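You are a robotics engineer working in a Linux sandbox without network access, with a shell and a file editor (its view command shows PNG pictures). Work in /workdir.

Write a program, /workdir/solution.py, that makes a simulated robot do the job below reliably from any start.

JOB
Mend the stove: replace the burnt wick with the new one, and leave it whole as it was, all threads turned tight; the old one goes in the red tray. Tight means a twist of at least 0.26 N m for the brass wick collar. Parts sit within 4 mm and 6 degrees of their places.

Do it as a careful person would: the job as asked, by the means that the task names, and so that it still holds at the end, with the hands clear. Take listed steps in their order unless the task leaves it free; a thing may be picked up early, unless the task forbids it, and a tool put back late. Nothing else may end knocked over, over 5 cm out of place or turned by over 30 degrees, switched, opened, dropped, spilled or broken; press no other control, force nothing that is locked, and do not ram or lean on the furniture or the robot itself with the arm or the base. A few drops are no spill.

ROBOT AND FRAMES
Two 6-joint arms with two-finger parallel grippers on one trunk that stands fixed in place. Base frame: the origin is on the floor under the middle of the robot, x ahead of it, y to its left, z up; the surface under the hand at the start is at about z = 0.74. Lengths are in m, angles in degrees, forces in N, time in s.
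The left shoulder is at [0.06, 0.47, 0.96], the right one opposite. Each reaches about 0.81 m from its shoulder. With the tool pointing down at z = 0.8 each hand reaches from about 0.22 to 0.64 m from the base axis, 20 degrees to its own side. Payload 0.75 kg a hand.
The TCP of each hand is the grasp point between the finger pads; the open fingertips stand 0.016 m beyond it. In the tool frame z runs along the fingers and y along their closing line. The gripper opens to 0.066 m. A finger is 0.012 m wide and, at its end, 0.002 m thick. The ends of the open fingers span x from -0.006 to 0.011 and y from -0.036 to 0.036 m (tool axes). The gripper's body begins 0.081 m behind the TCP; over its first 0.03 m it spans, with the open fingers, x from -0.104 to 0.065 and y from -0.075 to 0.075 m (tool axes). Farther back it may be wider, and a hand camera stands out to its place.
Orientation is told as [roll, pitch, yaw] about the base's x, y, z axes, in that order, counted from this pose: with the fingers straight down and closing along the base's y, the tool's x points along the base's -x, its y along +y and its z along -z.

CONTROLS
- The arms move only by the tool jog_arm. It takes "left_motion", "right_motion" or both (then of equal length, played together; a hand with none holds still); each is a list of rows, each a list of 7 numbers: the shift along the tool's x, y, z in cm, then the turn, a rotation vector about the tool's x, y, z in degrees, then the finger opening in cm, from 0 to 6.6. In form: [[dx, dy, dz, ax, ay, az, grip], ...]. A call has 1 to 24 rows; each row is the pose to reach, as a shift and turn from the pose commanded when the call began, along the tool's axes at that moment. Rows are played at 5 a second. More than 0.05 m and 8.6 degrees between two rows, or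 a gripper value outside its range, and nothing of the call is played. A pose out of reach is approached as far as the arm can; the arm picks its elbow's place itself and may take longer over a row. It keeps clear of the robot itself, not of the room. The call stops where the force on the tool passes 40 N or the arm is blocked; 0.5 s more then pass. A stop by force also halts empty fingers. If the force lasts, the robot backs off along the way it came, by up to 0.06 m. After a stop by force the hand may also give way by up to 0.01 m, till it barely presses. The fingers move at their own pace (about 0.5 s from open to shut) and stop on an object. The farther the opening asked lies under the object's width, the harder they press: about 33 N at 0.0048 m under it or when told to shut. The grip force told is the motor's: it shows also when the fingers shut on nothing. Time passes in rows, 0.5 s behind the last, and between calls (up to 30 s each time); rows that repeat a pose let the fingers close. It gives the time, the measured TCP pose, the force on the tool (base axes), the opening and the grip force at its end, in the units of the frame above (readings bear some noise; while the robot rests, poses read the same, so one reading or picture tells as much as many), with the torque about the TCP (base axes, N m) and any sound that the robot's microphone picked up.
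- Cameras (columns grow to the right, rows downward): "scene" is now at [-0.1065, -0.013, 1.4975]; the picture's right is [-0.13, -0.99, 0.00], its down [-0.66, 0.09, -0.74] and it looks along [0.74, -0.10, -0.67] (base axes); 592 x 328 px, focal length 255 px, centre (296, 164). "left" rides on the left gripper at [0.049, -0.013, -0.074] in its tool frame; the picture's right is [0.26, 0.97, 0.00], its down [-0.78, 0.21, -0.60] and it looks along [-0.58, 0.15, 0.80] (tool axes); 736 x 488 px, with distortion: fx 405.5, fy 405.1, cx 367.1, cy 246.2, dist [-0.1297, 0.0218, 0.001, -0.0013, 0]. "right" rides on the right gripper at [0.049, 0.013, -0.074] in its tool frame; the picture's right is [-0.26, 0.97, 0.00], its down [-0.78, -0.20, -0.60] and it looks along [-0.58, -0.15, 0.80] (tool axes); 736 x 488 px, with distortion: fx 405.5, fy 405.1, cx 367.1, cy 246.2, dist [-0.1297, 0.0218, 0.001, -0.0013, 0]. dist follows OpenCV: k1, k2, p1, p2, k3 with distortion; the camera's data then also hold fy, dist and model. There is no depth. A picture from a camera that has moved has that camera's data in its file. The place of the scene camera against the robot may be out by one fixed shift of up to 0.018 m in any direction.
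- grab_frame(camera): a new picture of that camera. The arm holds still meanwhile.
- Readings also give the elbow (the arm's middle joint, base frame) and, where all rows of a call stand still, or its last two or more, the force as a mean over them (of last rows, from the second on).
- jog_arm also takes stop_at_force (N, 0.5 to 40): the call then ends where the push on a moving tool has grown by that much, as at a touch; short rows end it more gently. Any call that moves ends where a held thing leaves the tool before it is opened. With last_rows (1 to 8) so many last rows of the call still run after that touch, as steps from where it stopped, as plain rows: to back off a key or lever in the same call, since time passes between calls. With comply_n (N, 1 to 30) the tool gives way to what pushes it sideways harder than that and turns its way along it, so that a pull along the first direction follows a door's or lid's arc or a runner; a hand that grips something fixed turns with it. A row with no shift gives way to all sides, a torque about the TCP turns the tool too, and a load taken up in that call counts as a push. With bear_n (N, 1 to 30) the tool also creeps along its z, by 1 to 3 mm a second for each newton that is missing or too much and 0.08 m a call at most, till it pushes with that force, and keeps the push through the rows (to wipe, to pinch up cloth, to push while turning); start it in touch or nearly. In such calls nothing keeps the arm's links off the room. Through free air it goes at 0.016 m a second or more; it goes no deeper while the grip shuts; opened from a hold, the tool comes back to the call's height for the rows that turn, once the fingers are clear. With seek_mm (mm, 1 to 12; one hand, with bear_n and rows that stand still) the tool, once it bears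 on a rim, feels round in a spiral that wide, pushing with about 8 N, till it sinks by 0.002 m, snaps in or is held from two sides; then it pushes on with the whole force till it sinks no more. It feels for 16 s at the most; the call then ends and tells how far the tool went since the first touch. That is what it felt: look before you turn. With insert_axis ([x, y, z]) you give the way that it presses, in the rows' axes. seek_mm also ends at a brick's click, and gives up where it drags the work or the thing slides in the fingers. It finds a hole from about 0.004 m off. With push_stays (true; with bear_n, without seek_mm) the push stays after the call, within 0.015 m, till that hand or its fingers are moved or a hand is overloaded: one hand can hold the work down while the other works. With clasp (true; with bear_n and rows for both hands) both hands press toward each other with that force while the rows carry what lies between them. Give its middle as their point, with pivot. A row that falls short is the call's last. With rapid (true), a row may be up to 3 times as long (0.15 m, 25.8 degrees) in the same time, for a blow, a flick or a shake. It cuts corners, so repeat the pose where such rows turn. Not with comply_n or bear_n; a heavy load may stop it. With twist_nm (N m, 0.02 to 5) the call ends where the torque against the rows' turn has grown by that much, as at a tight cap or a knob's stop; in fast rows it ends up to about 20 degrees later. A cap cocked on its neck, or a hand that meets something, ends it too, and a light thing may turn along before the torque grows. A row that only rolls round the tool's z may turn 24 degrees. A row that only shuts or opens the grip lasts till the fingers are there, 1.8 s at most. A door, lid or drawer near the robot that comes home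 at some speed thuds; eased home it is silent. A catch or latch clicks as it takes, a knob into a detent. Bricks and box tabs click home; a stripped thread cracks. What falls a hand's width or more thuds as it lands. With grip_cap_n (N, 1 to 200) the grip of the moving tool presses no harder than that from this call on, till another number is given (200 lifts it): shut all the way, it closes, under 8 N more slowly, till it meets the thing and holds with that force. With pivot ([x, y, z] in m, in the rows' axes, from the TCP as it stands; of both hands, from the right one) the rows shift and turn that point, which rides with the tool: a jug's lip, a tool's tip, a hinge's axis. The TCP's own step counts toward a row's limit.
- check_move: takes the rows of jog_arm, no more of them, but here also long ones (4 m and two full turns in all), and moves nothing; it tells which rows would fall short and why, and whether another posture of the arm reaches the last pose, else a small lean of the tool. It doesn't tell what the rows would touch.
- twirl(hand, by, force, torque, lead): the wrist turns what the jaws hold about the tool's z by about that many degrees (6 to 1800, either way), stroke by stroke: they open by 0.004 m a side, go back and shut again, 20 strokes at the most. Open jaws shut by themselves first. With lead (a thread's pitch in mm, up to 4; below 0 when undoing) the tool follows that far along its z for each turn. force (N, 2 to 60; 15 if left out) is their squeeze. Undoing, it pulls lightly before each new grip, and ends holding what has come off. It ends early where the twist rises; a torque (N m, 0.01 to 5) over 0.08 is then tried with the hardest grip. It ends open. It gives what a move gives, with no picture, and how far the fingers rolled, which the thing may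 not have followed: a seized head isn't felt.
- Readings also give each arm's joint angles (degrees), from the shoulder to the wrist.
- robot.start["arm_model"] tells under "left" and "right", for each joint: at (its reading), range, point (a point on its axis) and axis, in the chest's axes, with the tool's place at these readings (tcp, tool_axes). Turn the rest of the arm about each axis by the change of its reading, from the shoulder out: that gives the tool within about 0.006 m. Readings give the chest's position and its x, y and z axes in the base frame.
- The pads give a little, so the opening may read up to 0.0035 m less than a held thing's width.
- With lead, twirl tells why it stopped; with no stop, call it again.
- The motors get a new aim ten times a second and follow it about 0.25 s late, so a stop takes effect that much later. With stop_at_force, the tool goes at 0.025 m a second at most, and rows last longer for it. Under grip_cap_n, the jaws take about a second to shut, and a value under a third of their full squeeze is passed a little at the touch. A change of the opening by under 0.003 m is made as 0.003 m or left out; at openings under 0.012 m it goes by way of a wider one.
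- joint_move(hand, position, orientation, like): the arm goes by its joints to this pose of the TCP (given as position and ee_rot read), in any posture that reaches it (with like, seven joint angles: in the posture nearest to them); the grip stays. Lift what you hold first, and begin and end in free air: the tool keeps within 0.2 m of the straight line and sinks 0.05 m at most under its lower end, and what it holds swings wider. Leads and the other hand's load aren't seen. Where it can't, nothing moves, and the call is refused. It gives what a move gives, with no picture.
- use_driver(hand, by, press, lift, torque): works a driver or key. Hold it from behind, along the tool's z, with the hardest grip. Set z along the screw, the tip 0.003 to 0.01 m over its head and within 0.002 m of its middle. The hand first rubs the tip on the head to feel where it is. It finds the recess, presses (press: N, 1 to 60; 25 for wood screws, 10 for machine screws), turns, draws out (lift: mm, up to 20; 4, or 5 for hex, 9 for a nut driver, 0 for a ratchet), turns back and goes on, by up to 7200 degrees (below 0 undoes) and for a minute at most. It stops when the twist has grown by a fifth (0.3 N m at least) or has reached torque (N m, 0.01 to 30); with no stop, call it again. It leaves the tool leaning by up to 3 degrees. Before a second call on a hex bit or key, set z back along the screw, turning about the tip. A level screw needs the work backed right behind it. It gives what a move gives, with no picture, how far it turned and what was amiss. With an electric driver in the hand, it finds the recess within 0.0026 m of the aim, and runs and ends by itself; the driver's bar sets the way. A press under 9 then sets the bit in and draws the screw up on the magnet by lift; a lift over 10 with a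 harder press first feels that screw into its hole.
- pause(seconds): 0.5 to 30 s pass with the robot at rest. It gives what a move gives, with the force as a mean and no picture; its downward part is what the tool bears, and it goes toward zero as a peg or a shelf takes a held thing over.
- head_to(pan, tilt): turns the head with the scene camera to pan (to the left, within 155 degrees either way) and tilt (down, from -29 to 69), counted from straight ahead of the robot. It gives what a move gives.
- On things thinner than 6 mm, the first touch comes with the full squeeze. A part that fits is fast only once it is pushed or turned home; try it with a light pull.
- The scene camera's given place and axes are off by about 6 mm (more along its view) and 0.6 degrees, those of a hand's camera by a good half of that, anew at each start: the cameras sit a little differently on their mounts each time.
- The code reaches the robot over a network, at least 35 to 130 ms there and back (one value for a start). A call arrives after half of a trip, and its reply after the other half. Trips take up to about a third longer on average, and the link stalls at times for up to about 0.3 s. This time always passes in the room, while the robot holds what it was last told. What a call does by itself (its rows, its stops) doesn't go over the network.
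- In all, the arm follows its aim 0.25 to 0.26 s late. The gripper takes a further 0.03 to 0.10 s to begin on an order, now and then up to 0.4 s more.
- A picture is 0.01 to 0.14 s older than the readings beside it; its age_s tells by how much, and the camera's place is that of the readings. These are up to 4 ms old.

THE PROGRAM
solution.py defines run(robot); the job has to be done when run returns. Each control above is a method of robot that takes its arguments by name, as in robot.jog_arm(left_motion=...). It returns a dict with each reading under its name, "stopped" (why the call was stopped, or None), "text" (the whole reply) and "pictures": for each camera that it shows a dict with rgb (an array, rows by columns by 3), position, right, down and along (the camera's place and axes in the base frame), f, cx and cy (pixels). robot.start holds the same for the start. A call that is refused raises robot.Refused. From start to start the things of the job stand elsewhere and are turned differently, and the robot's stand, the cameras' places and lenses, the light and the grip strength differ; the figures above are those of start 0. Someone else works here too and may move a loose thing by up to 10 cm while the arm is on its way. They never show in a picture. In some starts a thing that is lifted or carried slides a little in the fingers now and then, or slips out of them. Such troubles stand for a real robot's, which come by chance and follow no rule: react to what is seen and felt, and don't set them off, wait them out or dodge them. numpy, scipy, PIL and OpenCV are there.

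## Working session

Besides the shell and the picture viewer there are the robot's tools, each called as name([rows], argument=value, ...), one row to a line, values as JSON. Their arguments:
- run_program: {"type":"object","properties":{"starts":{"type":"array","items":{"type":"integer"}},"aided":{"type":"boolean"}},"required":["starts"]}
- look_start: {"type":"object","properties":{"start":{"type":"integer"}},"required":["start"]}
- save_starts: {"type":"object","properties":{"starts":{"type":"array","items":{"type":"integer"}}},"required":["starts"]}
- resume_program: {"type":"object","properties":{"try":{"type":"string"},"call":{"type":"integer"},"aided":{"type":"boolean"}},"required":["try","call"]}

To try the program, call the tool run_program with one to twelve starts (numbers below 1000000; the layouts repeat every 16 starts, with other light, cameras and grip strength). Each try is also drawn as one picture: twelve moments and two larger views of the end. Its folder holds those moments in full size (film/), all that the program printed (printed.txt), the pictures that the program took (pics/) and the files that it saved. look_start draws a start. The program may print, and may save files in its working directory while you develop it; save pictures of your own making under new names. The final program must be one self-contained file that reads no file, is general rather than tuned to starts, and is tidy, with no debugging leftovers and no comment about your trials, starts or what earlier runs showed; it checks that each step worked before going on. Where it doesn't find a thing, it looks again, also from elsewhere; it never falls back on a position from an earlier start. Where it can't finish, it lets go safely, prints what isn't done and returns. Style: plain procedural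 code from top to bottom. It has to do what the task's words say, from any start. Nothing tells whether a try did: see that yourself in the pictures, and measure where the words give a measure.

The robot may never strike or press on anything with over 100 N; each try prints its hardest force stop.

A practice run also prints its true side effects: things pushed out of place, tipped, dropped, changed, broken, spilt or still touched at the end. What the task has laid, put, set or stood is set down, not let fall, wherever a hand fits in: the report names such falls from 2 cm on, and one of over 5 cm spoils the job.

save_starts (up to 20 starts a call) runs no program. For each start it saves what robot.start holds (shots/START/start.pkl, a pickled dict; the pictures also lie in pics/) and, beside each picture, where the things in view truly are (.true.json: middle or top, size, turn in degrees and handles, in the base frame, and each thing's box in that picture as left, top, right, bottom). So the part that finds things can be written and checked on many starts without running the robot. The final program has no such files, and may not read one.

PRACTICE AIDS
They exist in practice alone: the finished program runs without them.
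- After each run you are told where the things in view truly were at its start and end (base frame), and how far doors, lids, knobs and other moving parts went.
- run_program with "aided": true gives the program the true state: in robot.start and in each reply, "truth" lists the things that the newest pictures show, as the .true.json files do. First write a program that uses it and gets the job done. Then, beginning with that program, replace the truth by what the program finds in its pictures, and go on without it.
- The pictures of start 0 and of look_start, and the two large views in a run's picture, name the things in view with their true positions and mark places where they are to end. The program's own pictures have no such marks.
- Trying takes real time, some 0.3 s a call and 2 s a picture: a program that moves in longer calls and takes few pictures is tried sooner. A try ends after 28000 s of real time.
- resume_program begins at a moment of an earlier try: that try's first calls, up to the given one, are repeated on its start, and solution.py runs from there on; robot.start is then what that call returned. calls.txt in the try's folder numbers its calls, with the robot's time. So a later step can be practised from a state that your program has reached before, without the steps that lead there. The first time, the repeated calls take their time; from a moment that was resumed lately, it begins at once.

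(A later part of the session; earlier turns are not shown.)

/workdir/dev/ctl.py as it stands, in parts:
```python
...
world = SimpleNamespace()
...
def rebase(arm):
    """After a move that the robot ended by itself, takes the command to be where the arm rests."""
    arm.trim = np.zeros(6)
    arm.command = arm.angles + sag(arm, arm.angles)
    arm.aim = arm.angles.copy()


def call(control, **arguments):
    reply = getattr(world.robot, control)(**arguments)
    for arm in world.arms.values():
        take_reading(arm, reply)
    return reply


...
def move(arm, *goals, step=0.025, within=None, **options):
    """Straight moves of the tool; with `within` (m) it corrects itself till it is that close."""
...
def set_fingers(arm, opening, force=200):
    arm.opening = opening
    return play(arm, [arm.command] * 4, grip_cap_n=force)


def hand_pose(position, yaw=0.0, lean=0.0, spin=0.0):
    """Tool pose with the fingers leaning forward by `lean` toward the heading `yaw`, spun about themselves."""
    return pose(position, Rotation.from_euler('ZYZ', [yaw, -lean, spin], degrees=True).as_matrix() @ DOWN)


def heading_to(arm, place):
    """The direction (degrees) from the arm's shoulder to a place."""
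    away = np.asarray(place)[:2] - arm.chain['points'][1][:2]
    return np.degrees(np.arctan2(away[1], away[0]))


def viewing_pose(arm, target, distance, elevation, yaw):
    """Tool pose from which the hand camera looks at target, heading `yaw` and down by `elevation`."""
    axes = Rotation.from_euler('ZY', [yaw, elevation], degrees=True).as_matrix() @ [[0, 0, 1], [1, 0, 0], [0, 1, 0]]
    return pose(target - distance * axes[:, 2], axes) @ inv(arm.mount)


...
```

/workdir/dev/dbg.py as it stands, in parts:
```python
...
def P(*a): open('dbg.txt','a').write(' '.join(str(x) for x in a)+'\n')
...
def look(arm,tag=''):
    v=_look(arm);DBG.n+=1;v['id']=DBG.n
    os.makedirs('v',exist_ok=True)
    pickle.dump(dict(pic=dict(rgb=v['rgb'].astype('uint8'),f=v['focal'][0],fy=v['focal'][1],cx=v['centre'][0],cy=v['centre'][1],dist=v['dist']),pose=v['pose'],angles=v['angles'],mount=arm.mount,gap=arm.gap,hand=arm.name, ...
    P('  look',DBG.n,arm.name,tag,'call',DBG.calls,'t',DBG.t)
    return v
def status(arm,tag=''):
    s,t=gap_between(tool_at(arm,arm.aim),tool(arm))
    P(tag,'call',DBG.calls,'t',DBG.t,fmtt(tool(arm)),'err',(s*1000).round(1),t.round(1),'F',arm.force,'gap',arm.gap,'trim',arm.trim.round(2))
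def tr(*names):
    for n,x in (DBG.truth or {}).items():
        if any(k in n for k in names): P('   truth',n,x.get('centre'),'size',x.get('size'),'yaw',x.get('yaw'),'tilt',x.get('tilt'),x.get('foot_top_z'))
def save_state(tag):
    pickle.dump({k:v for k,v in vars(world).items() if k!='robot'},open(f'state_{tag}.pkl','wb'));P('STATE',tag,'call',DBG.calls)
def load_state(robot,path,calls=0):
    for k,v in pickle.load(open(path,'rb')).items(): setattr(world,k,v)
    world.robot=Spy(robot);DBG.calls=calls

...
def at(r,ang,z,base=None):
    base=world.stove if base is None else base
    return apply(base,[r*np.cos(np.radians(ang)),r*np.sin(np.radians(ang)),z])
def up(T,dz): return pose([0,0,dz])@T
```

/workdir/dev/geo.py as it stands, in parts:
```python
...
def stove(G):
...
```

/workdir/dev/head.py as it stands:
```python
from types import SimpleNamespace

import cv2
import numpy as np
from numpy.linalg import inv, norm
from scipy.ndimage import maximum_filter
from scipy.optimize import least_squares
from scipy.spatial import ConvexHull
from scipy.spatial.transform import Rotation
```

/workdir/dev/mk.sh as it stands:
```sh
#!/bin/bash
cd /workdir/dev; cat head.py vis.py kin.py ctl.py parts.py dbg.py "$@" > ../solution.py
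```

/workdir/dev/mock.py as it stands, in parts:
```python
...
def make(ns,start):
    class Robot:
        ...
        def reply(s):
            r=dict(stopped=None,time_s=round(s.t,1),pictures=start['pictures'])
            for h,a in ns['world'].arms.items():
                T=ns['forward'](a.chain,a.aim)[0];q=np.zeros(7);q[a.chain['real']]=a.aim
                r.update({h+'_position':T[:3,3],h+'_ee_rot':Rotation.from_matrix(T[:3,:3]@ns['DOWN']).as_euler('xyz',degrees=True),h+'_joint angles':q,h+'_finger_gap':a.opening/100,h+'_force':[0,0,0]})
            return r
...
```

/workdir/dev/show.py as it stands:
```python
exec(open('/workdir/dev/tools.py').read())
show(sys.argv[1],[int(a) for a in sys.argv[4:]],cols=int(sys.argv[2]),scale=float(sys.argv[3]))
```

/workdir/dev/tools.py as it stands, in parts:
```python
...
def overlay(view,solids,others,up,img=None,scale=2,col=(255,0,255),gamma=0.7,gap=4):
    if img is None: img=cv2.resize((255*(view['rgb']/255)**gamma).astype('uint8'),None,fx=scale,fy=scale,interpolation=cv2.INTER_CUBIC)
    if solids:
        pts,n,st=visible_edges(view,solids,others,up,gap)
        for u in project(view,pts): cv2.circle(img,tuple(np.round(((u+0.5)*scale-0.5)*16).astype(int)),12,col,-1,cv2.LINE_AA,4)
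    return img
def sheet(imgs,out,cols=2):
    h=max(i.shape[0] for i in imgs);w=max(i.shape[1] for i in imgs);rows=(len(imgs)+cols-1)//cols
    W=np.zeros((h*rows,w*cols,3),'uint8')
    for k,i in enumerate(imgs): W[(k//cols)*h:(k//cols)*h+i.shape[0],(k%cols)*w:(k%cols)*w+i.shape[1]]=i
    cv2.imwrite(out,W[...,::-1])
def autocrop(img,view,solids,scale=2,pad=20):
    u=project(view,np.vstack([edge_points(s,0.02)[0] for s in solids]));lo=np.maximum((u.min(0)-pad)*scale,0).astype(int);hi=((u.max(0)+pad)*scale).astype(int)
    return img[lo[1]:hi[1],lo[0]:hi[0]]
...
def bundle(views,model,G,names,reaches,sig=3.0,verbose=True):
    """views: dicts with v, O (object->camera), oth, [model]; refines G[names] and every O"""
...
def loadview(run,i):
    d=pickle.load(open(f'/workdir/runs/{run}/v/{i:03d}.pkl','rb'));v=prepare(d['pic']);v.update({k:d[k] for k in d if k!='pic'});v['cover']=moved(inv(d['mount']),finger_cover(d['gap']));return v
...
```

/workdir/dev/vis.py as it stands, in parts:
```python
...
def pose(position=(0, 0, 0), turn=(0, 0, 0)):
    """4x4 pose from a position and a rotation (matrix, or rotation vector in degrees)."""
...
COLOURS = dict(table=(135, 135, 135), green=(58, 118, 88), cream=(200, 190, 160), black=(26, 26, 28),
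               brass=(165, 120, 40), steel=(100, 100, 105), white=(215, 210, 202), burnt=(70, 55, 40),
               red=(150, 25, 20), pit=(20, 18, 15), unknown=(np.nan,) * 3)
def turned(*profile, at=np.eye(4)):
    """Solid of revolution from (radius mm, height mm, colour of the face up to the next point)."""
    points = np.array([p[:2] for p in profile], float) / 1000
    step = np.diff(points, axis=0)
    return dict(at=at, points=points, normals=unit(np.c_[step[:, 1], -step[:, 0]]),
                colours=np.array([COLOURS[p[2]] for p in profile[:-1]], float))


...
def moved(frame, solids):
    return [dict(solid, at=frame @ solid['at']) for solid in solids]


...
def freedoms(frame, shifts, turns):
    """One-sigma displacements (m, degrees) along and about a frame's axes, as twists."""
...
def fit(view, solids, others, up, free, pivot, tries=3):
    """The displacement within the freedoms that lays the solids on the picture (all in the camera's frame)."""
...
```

```bash
cd /workdir && cut -c1-170 runs/013_start0/dbg.txt
```

```text
over call 62 t 116.3 [276.7 628.8 780.8] [ -0.6   0.1 -53.4] err [-4.4 -1.8 -1.1] [-0.2  0.5  0.6] F [-0.6 -0.2 -2.8] gap 0.0048 trim [-0.06 -0.15  0.19  0.24 -0.2   0.13
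  look 1 left over table call 63 t 116.3
   truth stove top plate [0.338, 0.681, 0.763] size [0.164, 0.164, 0.02] yaw -16.0 tilt 2 [0.749, 0.777]
down call 64 t 118.9 [279.5 629.7 764.9] [  0.   -0.  -53.6] err [-1.5 -1.   0.1] [-0.  -0.   0.4] F [-0.2 -0.8 -0.7] gap 0.0048 trim [-0.06 -0.15  0.19  0.24 -0.2   0.13
  look 2 left parked call 67 t 123.1
   truth stove top plate [0.342, 0.682, 0.75] size [0.164, 0.164, 0.02] yaw -16.0 tilt 0 [0.74, 0.76]
  look 3 left chimney on call 70 t 130.6
  look 4 right chimney call 71 t 130.6
STATE plate call 71
above call 76 t 142.4 [520.3 163.2 938.9] [  -0.1    0.  -123.4] err [-0.  -0.1  0.1] [ 0.   0.1 -0. ] F [-1.3  0.6 -0.2] gap 0.0298 trim [ 0.02 -0.05 -0.14  0.13  0.04  
at call 78 t 146.4 [520.2 163.2 908.8] [  -0.     0.  -123.4] err [-0.1 -0.  -0.1] [ 0.  0. -0.] F [-0.6  0.4  0.7] gap 0.03 trim [ 0.   -0.15  0.04  0.05  0.08  0.03]
shut call 79 t 148.1 [519.9 163.3 909.2] [  -0.1   -0.1 -123.3] err [-0.4  0.   0.4] [-0.   0.1  0.1] F [ 2.2 -1.8  1.9] gap 0.0036 trim [ 0.   -0.15  0.04  0.05  0.08  0
lifted call 80 t 150.5 [517.9 165.5 934. ] [  -1.2    0.1 -123.3] err [-2.4  2.3 -4.8] [0.7 0.9 0.1] F [-6.3  3.5 -4.2] gap 0.0036 trim [ 0.   -0.15  0.04  0.05  0.08  0.
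  look 5 left lifted call 81 t 150.5
  look 6 right lifted call 82 t 150.5
   truth burner cone [0.55, 0.15, 0.844] size [0.08, 0.08, 0.083] yaw -90.0 tilt 0 [0.803, 0.886]
   truth stove chimney [0.549, 0.152, 0.874] size [0.204, 0.138, 0.108] yaw -91.0 tilt 1 [0.818, 0.931]
lifted call 83 t 154.4 [ 506.8  172.7 1021.2] [  -0.7   -0.  -123.3] err [-1.   1.2 -2.6] [0.3 0.6 0.1] F [-6.2  4.4 -5.6] gap 0.0036 trim [ 0.   -0.15  0.04  0.05  0.08 
  look 7 left lifted call 84 t 154.4
  look 8 right lifted call 85 t 154.4
   truth burner cone [0.55, 0.15, 0.844] size [0.08, 0.08, 0.083] yaw -90.0 tilt 0 [0.803, 0.886]
   truth stove chimney [0.538, 0.159, 0.962] size [0.204, 0.138, 0.108] yaw -91.0 tilt 0 [0.907, 1.017]
over call 86 t 160.0 [512.9 445.9 871.2] [ -0.8   0.  -92.5] err [-3.   0.2 -2.6] [0.  0.8 0.2] F [-1.1 -0.1 -2.8] gap 0.0034 trim [ 0.   -0.15  0.04  0.05  0.08  0.03]
  look 9 left over table call 87 t 160.0
   truth stove chimney [0.548, 0.45, 0.812] size [0.204, 0.138, 0.108] yaw -60.0 tilt 1 [0.757, 0.867]
down call 88 t 162.8 [513.5 446.2 852.8] [ -0.4   0.  -92.5] err [-2.4  0.6 -0.1] [0.  0.4 0.2] F [-4.4  0.7 -2.6] gap 0.0034 trim [ 0.   -0.15  0.04  0.05  0.08  0.03]
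  look 10 left parked call 91 t 167.1
   truth stove chimney [0.55, 0.45, 0.794] size [0.204, 0.138, 0.108] yaw -60.0 tilt 0 [0.74, 0.848]
STATE chimney call 91
above call 93 t 173.3 [553.1 145.7 922. ] [ -0.2 -14.9 -33.3] err [ 0.4  0.3 -0.6] [-0.1  0.1  0.1] F [ 2.  -1.2  1.5] gap 0.066 trim [-0.1   0.16 -0.33  0.1   0.35  0.13
  look 11 left above cone call 94 t 173.3
at call 100 t 185.2 [550.7 146.5 882.7] [  0.2 -14.5 -33.4] err [-2.1  1.   0. ] [0.5 0.3 0.1] F [-2.8  2.1 -0.8] gap 0.066 trim [ 0.14 -0.22 -0.12 -0.05  0.31  0.13]
shut call 101 t 187.2 [551.2 146.1 882.8] [  0.2 -14.6 -33.4] err [-1.5  0.6  0.2] [0.4 0.2 0.1] F [0.4 0.1 0. ] gap 0.0566 trim [ 0.14 -0.22 -0.12 -0.05  0.31  0.13]
lifted call 102 t 189.6 [551.6 146.3 910.5] [  0.3 -14.5 -33.3] err [-1.1  0.8 -2.1] [0.5 0.3 0.2] F [-1.   0.8 -1.5] gap 0.0566 trim [ 0.14 -0.22 -0.12 -0.05  0.31  0.13
  look 12 left lifted call 103 t 189.6
  look 13 right lifted call 104 t 189.6
   truth flame spreader [0.55, 0.15, 0.86] size [0.045, 0.045, 0.04] yaw -90.0 tilt 0 [0.84, 0.88]
   truth burner cone [0.551, 0.15, 0.873] size [0.08, 0.08, 0.083] yaw -90.0 tilt 0 [0.831, 0.914]
lifted call 105 t 193.0 [551.9 145.6 974.7] [  0.2 -14.4 -33.2] err [-0.8  0.2 -2.9] [0.5 0.4 0.2] F [-2.3  2.  -2.3] gap 0.0566 trim [ 0.14 -0.22 -0.12 -0.05  0.31  0.13
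  look 14 left lifted call 106 t 193.0
  look 15 right lifted call 107 t 193.0
   truth flame spreader [0.55, 0.15, 0.86] size [0.045, 0.045, 0.04] yaw -90.0 tilt 0 [0.84, 0.88]
   truth burner cone [0.55, 0.149, 0.937] size [0.08, 0.08, 0.083] yaw -90.0 tilt 0 [0.896, 0.979]
over call 108 t 198.6 [413.  404.1 838.9] [ -0.2 -15.  -10.3] err [ 0.2 -2.5  1.2] [-0.2 -0.  -0.1] F [ 1.5 -1.5 -0.5] gap 0.0566 trim [ 0.14 -0.22 -0.12 -0.05  0.31  0.1
  look 16 left over table call 109 t 198.6
   truth burner cone [0.413, 0.406, 0.801] size [0.08, 0.08, 0.083] yaw -67.0 tilt 1 [0.758, 0.843]
down call 110 t 201.2 [412.5 406.3 820.2] [  0.3 -15.  -10.4] err [-0.3 -0.2  0.6] [ 0.3 -0.  -0.1] F [-0.2 -0.3 -0.7] gap 0.0566 trim [ 0.14 -0.22 -0.12 -0.05  0.31  0.1
  look 17 left parked call 113 t 205.5
   truth burner cone [0.412, 0.409, 0.781] size [0.08, 0.08, 0.083] yaw -67.0 tilt 0 [0.74, 0.823]
  look 18 right spreader call 115 t 208.3
  look 19 left spreader call 117 t 212.1
   truth new wick [0.382, 0.047, 0.763] size [0.047, 0.047, 0.046] yaw -6.0 tilt 0 [0.74, 0.786]
   truth flame spreader [0.55, 0.15, 0.86] size [0.045, 0.045, 0.04] yaw -90.0 tilt 0 [0.84, 0.88]
   truth brass wick collar [0.55, 0.15, 0.829] size [0.058, 0.058, 0.051] yaw -90.0 tilt 0 [0.804, 0.855]
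   truth burnt wick [0.55, 0.15, 0.838] size [0.047, 0.047, 0.046] yaw -90.0 tilt 0 [0.815, 0.861]
   truth paraffin stove tank [0.539, 0.151, 0.799] size [0.174, 0.195, 0.118] yaw -90.0 tilt 0 [0.74, 0.858]
  look 20 left spreader call 119 t 215.0
   truth new wick [0.382, 0.047, 0.763] size [0.047, 0.047, 0.046] yaw -6.0 tilt 0 [0.74, 0.786]
   truth flame spreader [0.55, 0.15, 0.86] size [0.045, 0.045, 0.04] yaw -90.0 tilt 0 [0.84, 0.88]
   truth brass wick collar [0.55, 0.15, 0.829] size [0.058, 0.058, 0.051] yaw -90.0 tilt 0 [0.804, 0.855]
   truth burnt wick [0.55, 0.15, 0.838] size [0.047, 0.047, 0.046] yaw -90.0 tilt 0 [0.815, 0.861]
   truth paraffin stove tank [0.539, 0.151, 0.799] size [0.174, 0.195, 0.118] yaw -90.0 tilt 0 [0.74, 0.858]
  look 21 left spreader call 121 t 217.8
   truth new wick [0.382, 0.047, 0.763] size [0.047, 0.047, 0.046] yaw -6.0 tilt 0 [0.74, 0.786]
   truth flame spreader [0.55, 0.15, 0.86] size [0.045, 0.045, 0.04] yaw -90.0 tilt 0 [0.84, 0.88]
   truth brass wick collar [0.55, 0.15, 0.829] size [0.058, 0.058, 0.051] yaw -90.0 tilt 0 [0.804, 0.855]
   truth burnt wick [0.55, 0.15, 0.838] size [0.047, 0.047, 0.046] yaw -90.0 tilt 0 [0.815, 0.861]
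   truth paraffin stove tank [0.539, 0.151, 0.799] size [0.174, 0.195, 0.118] yaw -90.0 tilt 0 [0.74, 0.858]
STATE spreader call 121
```

```bash
cd /workdir && python3 dev/show.py 013_start0 2 1.0 18 19 20 21 14 15
```

```text
(no output)
```

View /workdir/pics/m.png

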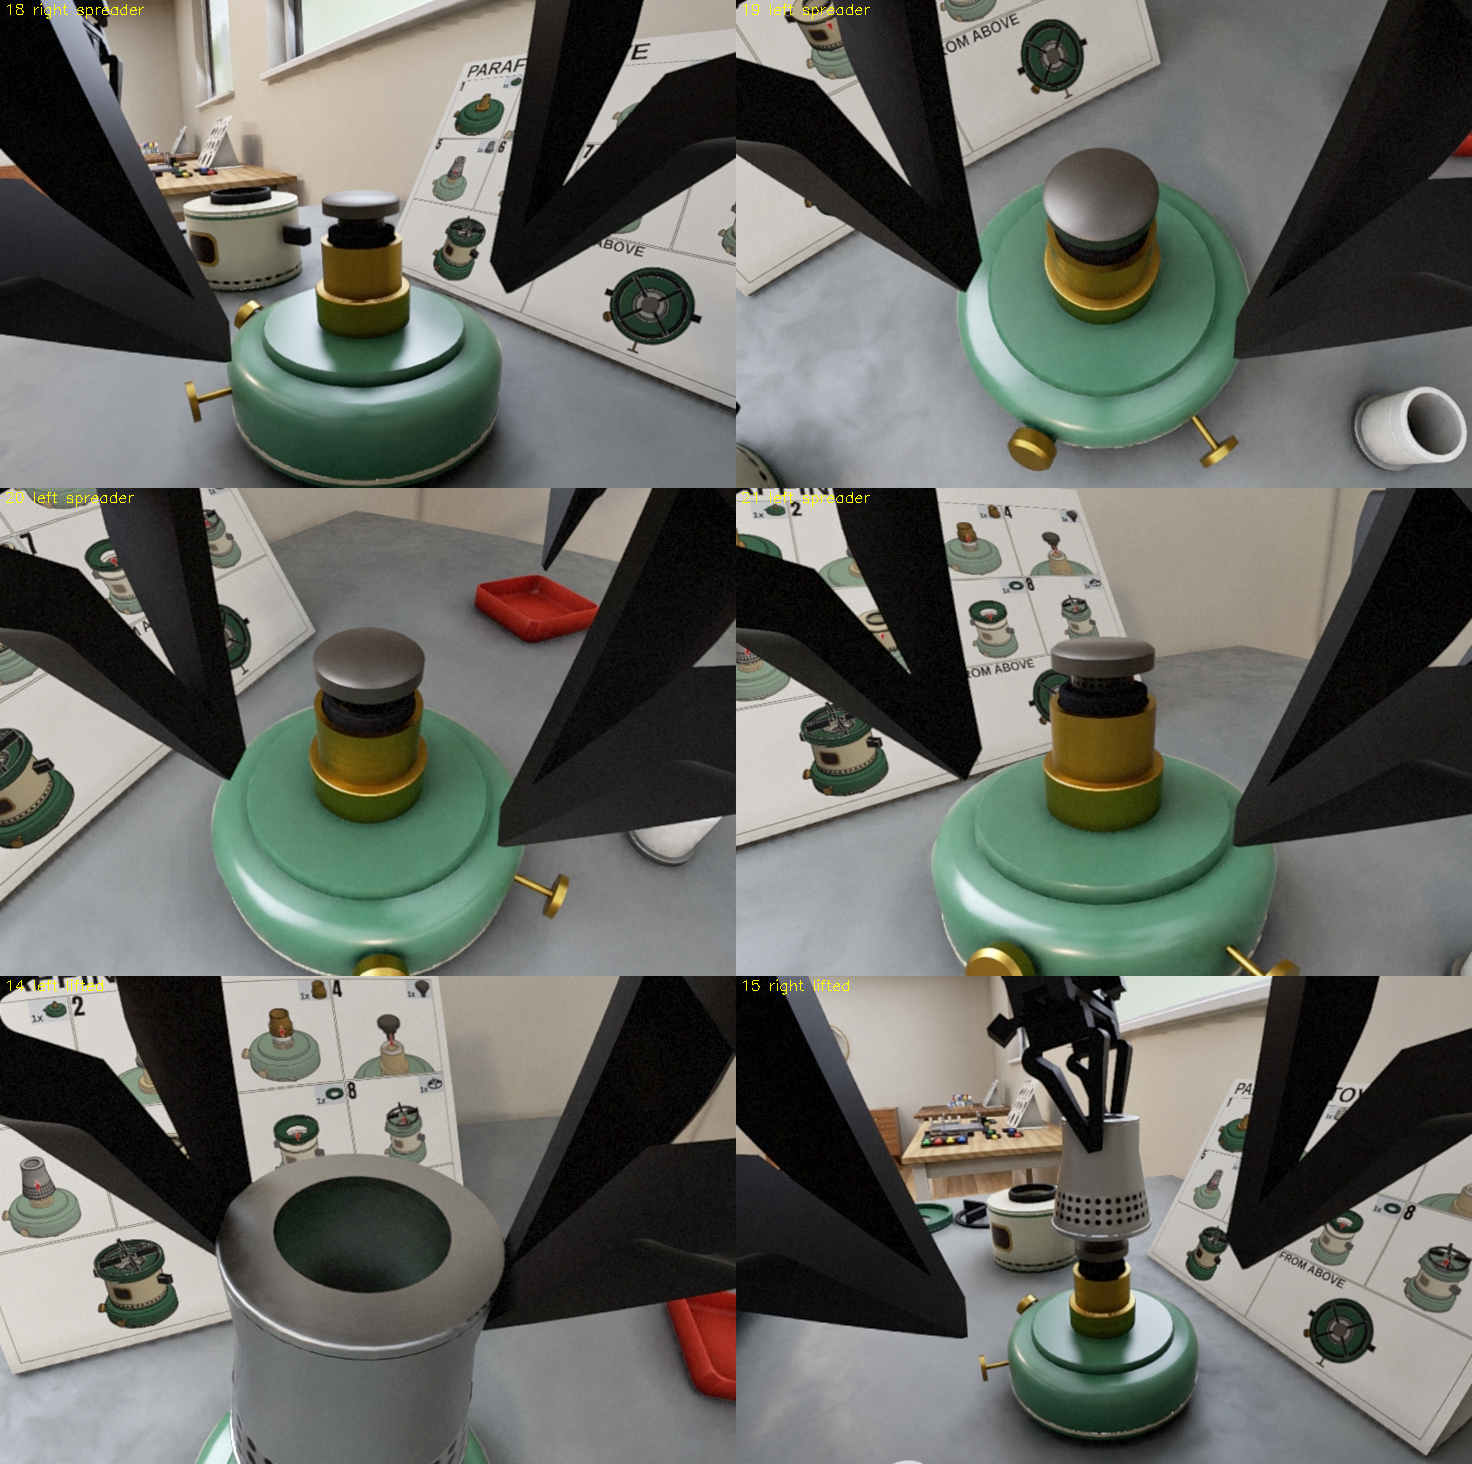

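```bash
cd /workdir && cat > dev/t8.py <<'EOF'
exec(open('dev/tools.py').read())
COLOURS['steel']=(125,125,128);COLOURS['iron']=(95,88,85);COLOURS['burnt']=(22,20,20)
G=dict(tr=86.,tb=9.,s0=12.,s1=16.,sh=42.,s2r=84.,s2z=48.,s3r=76.5,s3z=54.,str=64.,st0=55.,st1=63.,k0=105.5,k1=109.5,kr=10.8,kz=38.4,
 fa=-55.,f0=8.,f1=98.5,fr=11.9,ft=30.,fz=45.6,
 a0=29.,az=83.,a1=24.,a2z=115.,a3=21.,wr=20.,wz=121.,wi=15.,sr=22.5,sz0=130.,sz1=137.,sz2=140.,ssr=13.)
def tank(g):
    return [turned((80,g['tb'],'green'),(g['tr'],g['s0'],'cream'),(g['tr'],g['s1'],'green'),(g['tr'],g['sh'],'green'),(g['s2r'],g['s2z'],'green'),(g['s3r'],g['s3z'],'green'),(g['str'],g['st0'],'green'),(g['str'],g['st1'],'green'),(0,g['st1'])),
      turned((0,g['k0'],'brass'),(g['kr'],g['k0'],'brass'),(g['kr'],g['k1'],'brass'),(0,g['k1']),at=pose((0,0,g['kz']/1000),(0,-90,0))),
      turned((0,-g['f0'],'brass'),(g['fr'],-g['f0'],'brass'),(g['fr'],0,'brass'),(0,0),at=pose(turn=(0,0,g['fa']))@pose((-g['f1']/1000,0,g['fz']/1000),(0,-90+g['ft'],0)))]
def model(g):
    return tank(g)+[turned((g['a0'],g['st1']+1,'brass'),(g['a0'],g['az'],'brass'),(g['a1'],g['az']+0.5,'brass'),(g['a1'],g['a2z'],'brass'),(g['a3'],g['a2z'],'burnt'),(g['wr'],g['a2z'],'burnt'),(g['wr'],g['wz'],'burnt'),(0,g['wz'])),
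      turned((g['ssr'],110,'burnt'),(g['ssr'],g['sz0'],'iron'),(g['sr'],g['sz0'],'iron'),(g['sr'],g['sz1'],'iron'),(12,g['sz2']-0.7,'iron'),(0,g['sz2']))]
if __name__=='__main__':
  views=[]
  for i in (18,19,20,21):
    v=loadview('013_start0',i);O=inv(v['pose'])@v['stove'];oth=v['cover']
    r=fit(v,moved(O,tank(G)),oth,O[:3,2],freedoms(np.eye(4),0.008,3),O[:3,3]);print(round(r['share'],2),end=' ');O=r['motion']@O
    views.append(dict(v=v,O=O,oth=oth))
  if len(sys.argv)>1:
    names=[k for k in G if k not in('st1','kz','a0','s0','s1','tb','sr','sz2','a2z','a3')]
    bundle(views,model,G,names,[8,7,7,6,6,5,5,4,4,3,3,3,2,2]);print([round(w['share'],2) for w in views])
    for w in views: print((inv(w['v']['stove'])@w['v']['pose']@w['O'])[:3,3]*1000)
  ims=[autocrop(overlay(w['v'],moved(w['O'],model(G)),w['oth'],w['O'][:3,2]),w['v'],moved(w['O'],model(G)),pad=8)[::-1,::-1] for w in views]
  sheet(ims,'pics/m.png')
EOF
python3 dev/t8.py ba
```

```text
0.59 0.65 0.62 0.57 8 0.469; 7 0.633; 7 0.663; 6 0.665; 6 0.667; 5 0.67; 5 0.672; 4 0.671; 4 0.645; 3 0.654; 3 0.655; 3 0.669; 2 0.668; 2 0.669; 
tr=85.0, sh=41.8?, s2r=85.2, s2z=45.3?, s3r=81.3?, s3z=52.6?, str=63.7, st0=55.1, k0=105.3, k1=109.3, kr=10.8, fa=-55.3, f0=7.5?, f1=98.3?, fr=11.8, ft=29.9?, fz=47.0?, az=84.4, a1=24.0, wr=19.9, wz=120.8, wi=15.0?, sz0=131.0, sz1=138.0, ssr=13.3?
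[np.float64(0.54), np.float64(0.78), np.float64(0.73), np.float64(0.62)]
[ -3.5234  -0.6217 -10.5755]
[-1.1085  0.4504  0.7147]
[-1.7446  1.7578  0.2652]
[-2.3693  0.1653  0.8153]
```

View /workdir/pics/m.png

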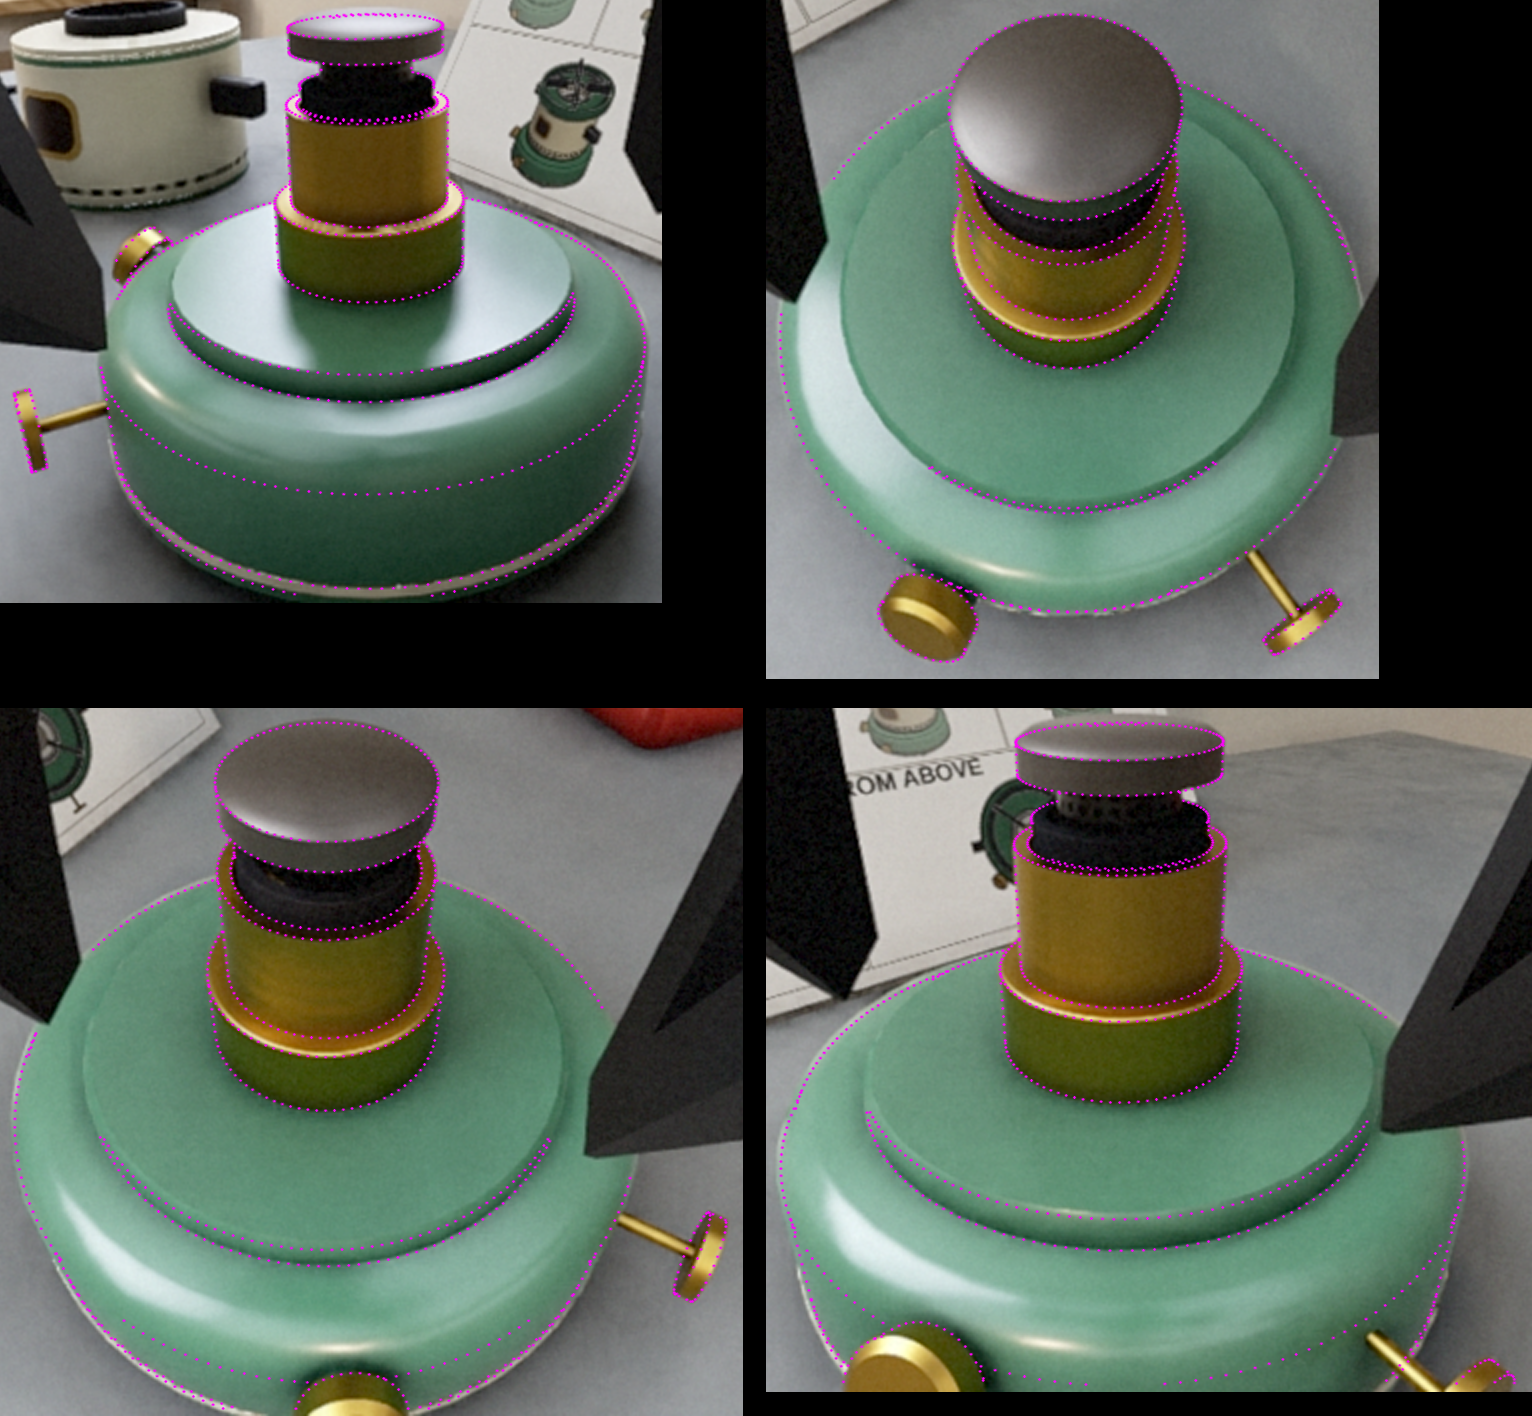

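```bash
cd /workdir && cat > dev/e9.py <<'EOF'
def run(robot):
    load_state(robot,'/workdir/runs/013_start0/state_spreader.pkl',121)
    L,R=world.arms['left'],world.arms['right'];c=world.stove[:3,3];az=heading_to(L,c)
    P(robot.start['time_s'],robot.start['left_position'])
    def carry(p):
        return pose([p[0],p[1],c[2]],[0,0,heading_to(L,p)-az])@pose(-c)
    g=hand_pose(at(0,0,0.140),az,10)@pose([-0.003,0,0])
    L.opening=6.0
    move(L,up(g,0.035),within=0.001);status(L,'above')
    move(L,g,step=0.01,within=0.0015);status(L,'at')
    set_fingers(L,0,15);status(L,'shut')
    move(L,up(g,0.045),step=0.01);status(L,'lifted');look(L,'lifted');look(R,'lifted');tr('spread','wick')
    D=carry([0.40,c[1]+0.15])
    move(L,up(D@g,0.045),up(D@g,-0.085));status(L,'over');look(L,'over table');tr('spread')
    move(L,up(D@g,-0.100),step=0.005);status(L,'down')
    set_fingers(L,6.0);move(L,up(D@g,-0.03));look(L,'parked');tr('spread')
    L.opening=6.6
    move(L,up(D@g,0.04),viewing_pose(L,c+[0,0,0.10],0.18,56,az));look(L,'collar');look(R,'collar')
    save_state('collar')
    g=hand_pose(at(0,0,0.108),az)
    L.opening=6.0
    move(L,up(g,0.04),within=0.001);status(L,'above')
    move(L,g,step=0.01,within=0.001);status(L,'at');look(L,'at collar');look(R,'at collar')
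    save_state('atcollar')
    for k in range(3):
        r=call('twirl',hand='left',by=-180,force=30,lead=-2);P(r['text']);rebase(L);status(L,'twirled');look(L,'twirled');look(R,'twirled');tr('collar','wick','tank')
EOF
dev/mk.sh e9.py && sed -i "s/r=dict(stopped=None,/r=dict(stopped=None,text='',/" dev/mock.py && python3 dev/mock.py 0
```

```text
mock ok, sim time 27.599999999999998
```

resume_program(try="013_start0", call=121, aided=true)

```text
start 0: the program ran to its end; ended at 336 s after 40 calls; force stops 1, the hardest at 40 N; side effects: none; picture: runs/014_start0/film.png
truly, at the start (base frame, m): new wick middle [0.382, 0.047, 0.763], turned -6.0 degrees; flame spreader middle [0.55, 0.15, 0.86], turned -90.0 degrees; burner cone middle [0.55, 0.15, 0.844], turned -90.0 degrees; stove chimney middle [0.55, 0.15, 0.85], turned -90.0 degrees; stove top plate middle [0.55, 0.15, 0.902], turned -90.0 degrees; iron pan rest middle [0.55, 0.15, 0.913], turned -90.0 degrees; stove scrap top [0.544, -0.225, 0.744], turned -123.0 degrees; red tray middle [0.544, -0.225, 0.755], turned -123.0 degrees; paraffin stove tank middle [0.538, 0.151, 0.799], turned -90.0 degrees
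truly, at the end (base frame, m): new wick middle [0.382, 0.047, 0.763], turned -6.0 degrees; flame spreader middle [0.397, 0.301, 0.76], turned -84.0 degrees; burner cone middle [0.411, 0.406, 0.781], turned -67.0 degrees; stove chimney middle [0.55, 0.449, 0.794], turned -62.0 degrees; stove top plate middle [0.341, 0.682, 0.75], turned -16.0 degrees; iron pan rest middle [0.501, 0.669, 0.754], turned -90.0 degrees; brass wick collar middle [0.549, 0.15, 0.83], turned 71.0 degrees; burnt wick middle [0.55, 0.151, 0.838], turned -84.0 degrees; stove scrap top [0.544, -0.225, 0.744], turned -123.0 degrees; paraffin stove tank middle [0.538, 0.151, 0.799], turned -89.0 degrees; paraffin stove leaflet middle [0.818, 0.174, 0.873], turned -85.0 degrees; red tray middle [0.544, -0.225, 0.755], turned -123.0 degrees
```

```bash
cd /workdir && cut -c1-400 runs/014_start0/dbg.txt | grep -v '^right_\|^chest\|^head\|elbow'
```

```text
217.2 [0.4676, 0.1983, 0.8834]
  # 122 jog_arm stopped: None {'stops so far': '1, the hardest at 40 N'}
  # 123 jog_arm stopped: None {'stops so far': '1, the hardest at 40 N'}
  # 124 jog_arm stopped: None {'stops so far': '1, the hardest at 40 N'}
  # 125 jog_arm stopped: None {'stops so far': '1, the hardest at 40 N'}
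  # 126 jog_arm stopped: None {'stops so far': '1, the hardest at 40 N'}
  # 127 jog_arm stopped: None {'stops so far': '1, the hardest at 40 N'}
above call 127 t 229.0 [552.6 146.5 915.1] [  0.   -9.7 -33.4] err [-0.2  1.1 -0.3] [0.2 0.2 0. ] F [-3.6  3.1 -1.8] gap 0.06 trim [-0.21  0.02  0.48 -0.32 -1.05  0.  ]
  # 128 jog_arm stopped: None {'stops so far': '1, the hardest at 40 N'}
  # 129 jog_arm stopped: None {'stops so far': '1, the hardest at 40 N'}
  # 130 jog_arm stopped: None {'stops so far': '1, the hardest at 40 N'}
at call 130 t 235.1 [553.7 145.  880.5] [  0.1 -10.3 -33.4] err [ 0.9 -0.5  0.1] [-0.1 -0.3  0. ] F [ 4.2 -2.5  1.3] gap 0.06 trim [-0.1   0.38  0.37 -0.26 -0.97  0.09]
  # 131 jog_arm stopped: None {'stops so far': '1, the hardest at 40 N'}
shut call 131 t 237.7 [552.9 145.4 881.3] [  0.  -10.  -33.3] err [ 0.1 -0.   0.9] [0.  0.  0.1] F [-0.9  1.2 -0.6] gap 0.0437 trim [-0.1   0.38  0.37 -0.26 -0.97  0.09]
  # 132 jog_arm stopped: None {'stops so far': '1, the hardest at 40 N'}
lifted call 132 t 240.3 [552.6 146.  922.2] [  0.1  -9.4 -33.3] err [-0.2  0.6 -3.2] [0.5 0.5 0.1] F [-4.4  2.  -2.3] gap 0.0437 trim [-0.1   0.38  0.37 -0.26 -0.97  0.09]
  look 1 left lifted call 133 t 240.3
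  look 2 right lifted call 134 t 240.3
   truth new wick [0.382, 0.047, 0.763] size [0.047, 0.047, 0.046] yaw -6.0 tilt 0 [0.74, 0.786]
   truth flame spreader [0.549, 0.151, 0.902] size [0.045, 0.045, 0.04] yaw -90.0 tilt 2 [0.881, 0.923]
   truth brass wick collar [0.55, 0.15, 0.829] size [0.058, 0.058, 0.051] yaw -90.0 tilt 0 [0.804, 0.855]
   truth burnt wick [0.55, 0.15, 0.838] size [0.047, 0.047, 0.046] yaw -90.0 tilt 0 [0.815, 0.861]
  # 135 jog_arm stopped: None {'stops so far': '1, the hardest at 40 N'}
over call 135 t 245.3 [399.  296.  795.7] [ -0.   -9.6 -27.3] err [-3.6  0.3  0.3] [ 0.1  0.3 -0.3] F [-0.5 -0.4 -1. ] gap 0.0437 trim [-0.1   0.38  0.37 -0.26 -0.97  0.09]
  look 3 left over table call 136 t 245.3
   truth flame spreader [0.396, 0.301, 0.775] size [0.045, 0.045, 0.04] yaw -84.0 tilt 2 [0.754, 0.797]
  # 137 jog_arm stopped: None {'stops so far': '1, the hardest at 40 N'}
down call 137 t 247.7 [400.1 296.3 781.1] [  0.1  -9.9 -27. ] err [-2.5  0.6  0.7] [ 0.2  0.1 -0. ] F [-0.3  0.  -0.1] gap 0.0437 trim [-0.1   0.38  0.37 -0.26 -0.97  0.09]
  # 138 jog_arm stopped: None {'stops so far': '1, the hardest at 40 N'}
  # 139 jog_arm stopped: None {'stops so far': '1, the hardest at 40 N'}
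  look 4 left parked call 140 t 251.6
   truth flame spreader [0.397, 0.301, 0.76] size [0.045, 0.045, 0.04] yaw -84.0 tilt 0 [0.74, 0.78]
  # 141 jog_arm stopped: None {'stops so far': '1, the hardest at 40 N'}
  look 5 left collar call 142 t 255.4
  look 6 right collar call 143 t 255.4
STATE collar call 143
  # 144 jog_arm stopped: None {'stops so far': '1, the hardest at 40 N'}
  # 145 jog_arm stopped: None {'stops so far': '1, the hardest at 40 N'}
  # 146 jog_arm stopped: None {'stops so far': '1, the hardest at 40 N'}
above call 146 t 261.6 [549.9 146.7 887.5] [ -0.    0.1 -33.4] err [-0.4 -0.4 -0.3] [ 0.   0.1 -0. ] F [ 0.8 -0.5  1. ] gap 0.0598 trim [-0.18 -0.09  0.87 -0.22 -1.2   0.03]
  # 147 jog_arm stopped: None {'stops so far': '1, the hardest at 40 N'}
  # 148 jog_arm stopped: None {'stops so far': '1, the hardest at 40 N'}
  # 149 jog_arm stopped: None {'stops so far': '1, the hardest at 40 N'}
  # 150 jog_arm stopped: None {'stops so far': '1, the hardest at 40 N'}
at call 150 t 269.6 [550.3 146.9 847.9] [  0.1  -0.  -33.4] err [-0.1 -0.2  0. ] [ 0.  -0.1 -0. ] F [ 3.7 -2.3  0.7] gap 0.0598 trim [-0.25 -0.11  0.29 -0.21 -0.8   0.07]
  look 7 left at collar call 151 t 269.6
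  look 8 right at collar call 152 t 269.6
STATE atcollar call 152
  # 153 twirl stopped: the force on the tool changed by as much as was asked; the commanded pose is now the measured one {'stops so far': '1, the hardest at 40 N', 'fingers rolled': -161.0, 'strokes': 4}
time_s: 330.2
left_position: [0.5496, 0.1464, 0.8772]
left_ee_rot: [-0.6, 0.8, 112.0]
left_force: [2.9, -2.9, 0.1]
left_ft_torque: [-0.01, 0.06, 0.01]
left_finger_gap: 0.066
left_finger_force: 0.0
left_joint angles: [33.5, 56.5, 0.0, 33.3, 0.0, 89.1, 145.5]
stops so far: 1, the hardest at 40 N
stopped: the force on the tool changed by as much as was asked; the commanded pose is now the measured one
fingers rolled: -161.0
strokes: 4
twirled call 153 t 330.2 [549.3 146.4 877.4] [ -0.2   0.1 113.8] err [0. 0. 0.] [-0.  0. -0.] F [ 2.9 -2.9  0.1] gap 0.066 trim [0. 0. 0. 0. 0. 0.]
  look 9 left twirled call 154 t 330.2
  look 10 right twirled call 155 t 330.2
   truth new wick [0.382, 0.047, 0.763] size [0.047, 0.047, 0.046] yaw -6.0 tilt 0 [0.74, 0.786]
   truth brass wick collar [0.549, 0.15, 0.83] size [0.058, 0.058, 0.051] yaw 71.0 tilt 0 [0.805, 0.856]
   truth burnt wick [0.55, 0.15, 0.838] size [0.047, 0.047, 0.046] yaw -89.0 tilt 0 [0.815, 0.861]
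   truth paraffin stove tank [0.538, 0.151, 0.799] size [0.174, 0.195, 0.118] yaw -89.0 tilt 0 [0.74, 0.858]
  # 156 twirl stopped: the jaws are shut, and hold nothing {'stops so far': '1, the hardest at 40 N', 'fingers rolled': 0.0, 'strokes': 0}
time_s: 332.9
left_position: [0.5489, 0.1444, 0.8759]
left_ee_rot: [-0.8, 1.2, 112.1]
left_force: [6.7, -4.1, 0.2]
left_mean force: [6.68, -4.59, 0.21]
left_ft_torque: [0.02, 0.03, 0.0]
left_finger_gap: 0.0
left_finger_force: 25.1
left_joint angles: [33.7, 56.1, 0.0, 34.4, 0.0, 88.0, 145.7]
stops so far: 1, the hardest at 40 N
fingers rolled: 0.0
strokes: 0
stopped: the jaws are shut, and hold nothing
twirled call 156 t 332.9 [548.8 144.5 876. ] [ -0.4   0.5 113.9] err [0. 0. 0.] [ 0. -0.  0.] F [ 6.7 -4.1  0.2] gap 0.0 trim [0. 0. 0. 0. 0. 0.]
  look 11 left twirled call 157 t 332.9
  look 12 right twirled call 158 t 332.9
   truth new wick [0.382, 0.047, 0.763] size [0.047, 0.047, 0.046] yaw -6.0 tilt 0 [0.74, 0.786]
   truth brass wick collar [0.549, 0.15, 0.83] size [0.058, 0.058, 0.051] yaw 71.0 tilt 0 [0.805, 0.856]
   truth burnt wick [0.55, 0.151, 0.838] size [0.047, 0.047, 0.046] yaw -84.0 tilt 0 [0.815, 0.861]
   truth paraffin stove tank [0.538, 0.151, 0.799] size [0.174, 0.195, 0.118] yaw -89.0 tilt 0 [0.74, 0.858]
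  # 159 twirl stopped: the jaws are shut, and hold nothing {'stops so far': '1, the hardest at 40 N', 'fingers rolled': 0.0, 'strokes': 0}
time_s: 335.4
left_position: [0.5489, 0.1446, 0.876]
left_ee_rot: [-0.8, 1.2, 112.1]
left_force: [5.7, -3.3, 0.3]
left_mean force: [5.94, -4.15, 0.13]
left_ft_torque: [-0.02, 0.03, 0.0]
left_finger_gap: 0.0
left_finger_force: 25.2
left_joint angles: [33.7, 56.1, 0.0, 34.4, 0.0, 88.0, 145.7]
stops so far: 1, the hardest at 40 N
fingers rolled: 0.0
strokes: 0
stopped: the jaws are shut, and hold nothing
twirled call 159 t 335.4 [548.8 144.5 876.1] [ -0.4   0.5 113.9] err [0. 0. 0.] [-0.  0.  0.] F [ 5.7 -3.3  0.3] gap 0.0 trim [0. 0. 0. 0. 0. 0.]
  look 13 left twirled call 160 t 335.4
  look 14 right twirled call 161 t 335.4
   truth new wick [0.382, 0.047, 0.763] size [0.047, 0.047, 0.046] yaw -6.0 tilt 0 [0.74, 0.786]
   truth brass wick collar [0.549, 0.15, 0.83] size [0.058, 0.058, 0.051] yaw 71.0 tilt 0 [0.805, 0.856]
   truth burnt wick [0.55, 0.151, 0.838] size [0.047, 0.047, 0.046] yaw -84.0 tilt 0 [0.815, 0.861]
   truth paraffin stove tank [0.538, 0.151, 0.799] size [0.174, 0.195, 0.118] yaw -89.0 tilt 0 [0.74, 0.858]
```

```bash
cd /workdir && paste <(sed -n 58,122p runs/013_start0/calls.txt) <(sed -n 58,122p runs/014_start0/calls.txt) | awk '{d=$6-$2; if (d-p>0.15||p-d>0.15) print; p=d}'; python3 dev/show.py 014_start0 2 1.0 1 2 4 5 7 8
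```

```text
64 118.9 s jog_arm	64 118.4 s jog_arm
69 130.6 s jog_arm	69 130.0 s jog_arm
75 140.5 s jog_arm	75 139.7 s jog_arm
118 215.0 s jog_arm	118 214.3 s jog_arm
	122 219.8 s jog_arm
```

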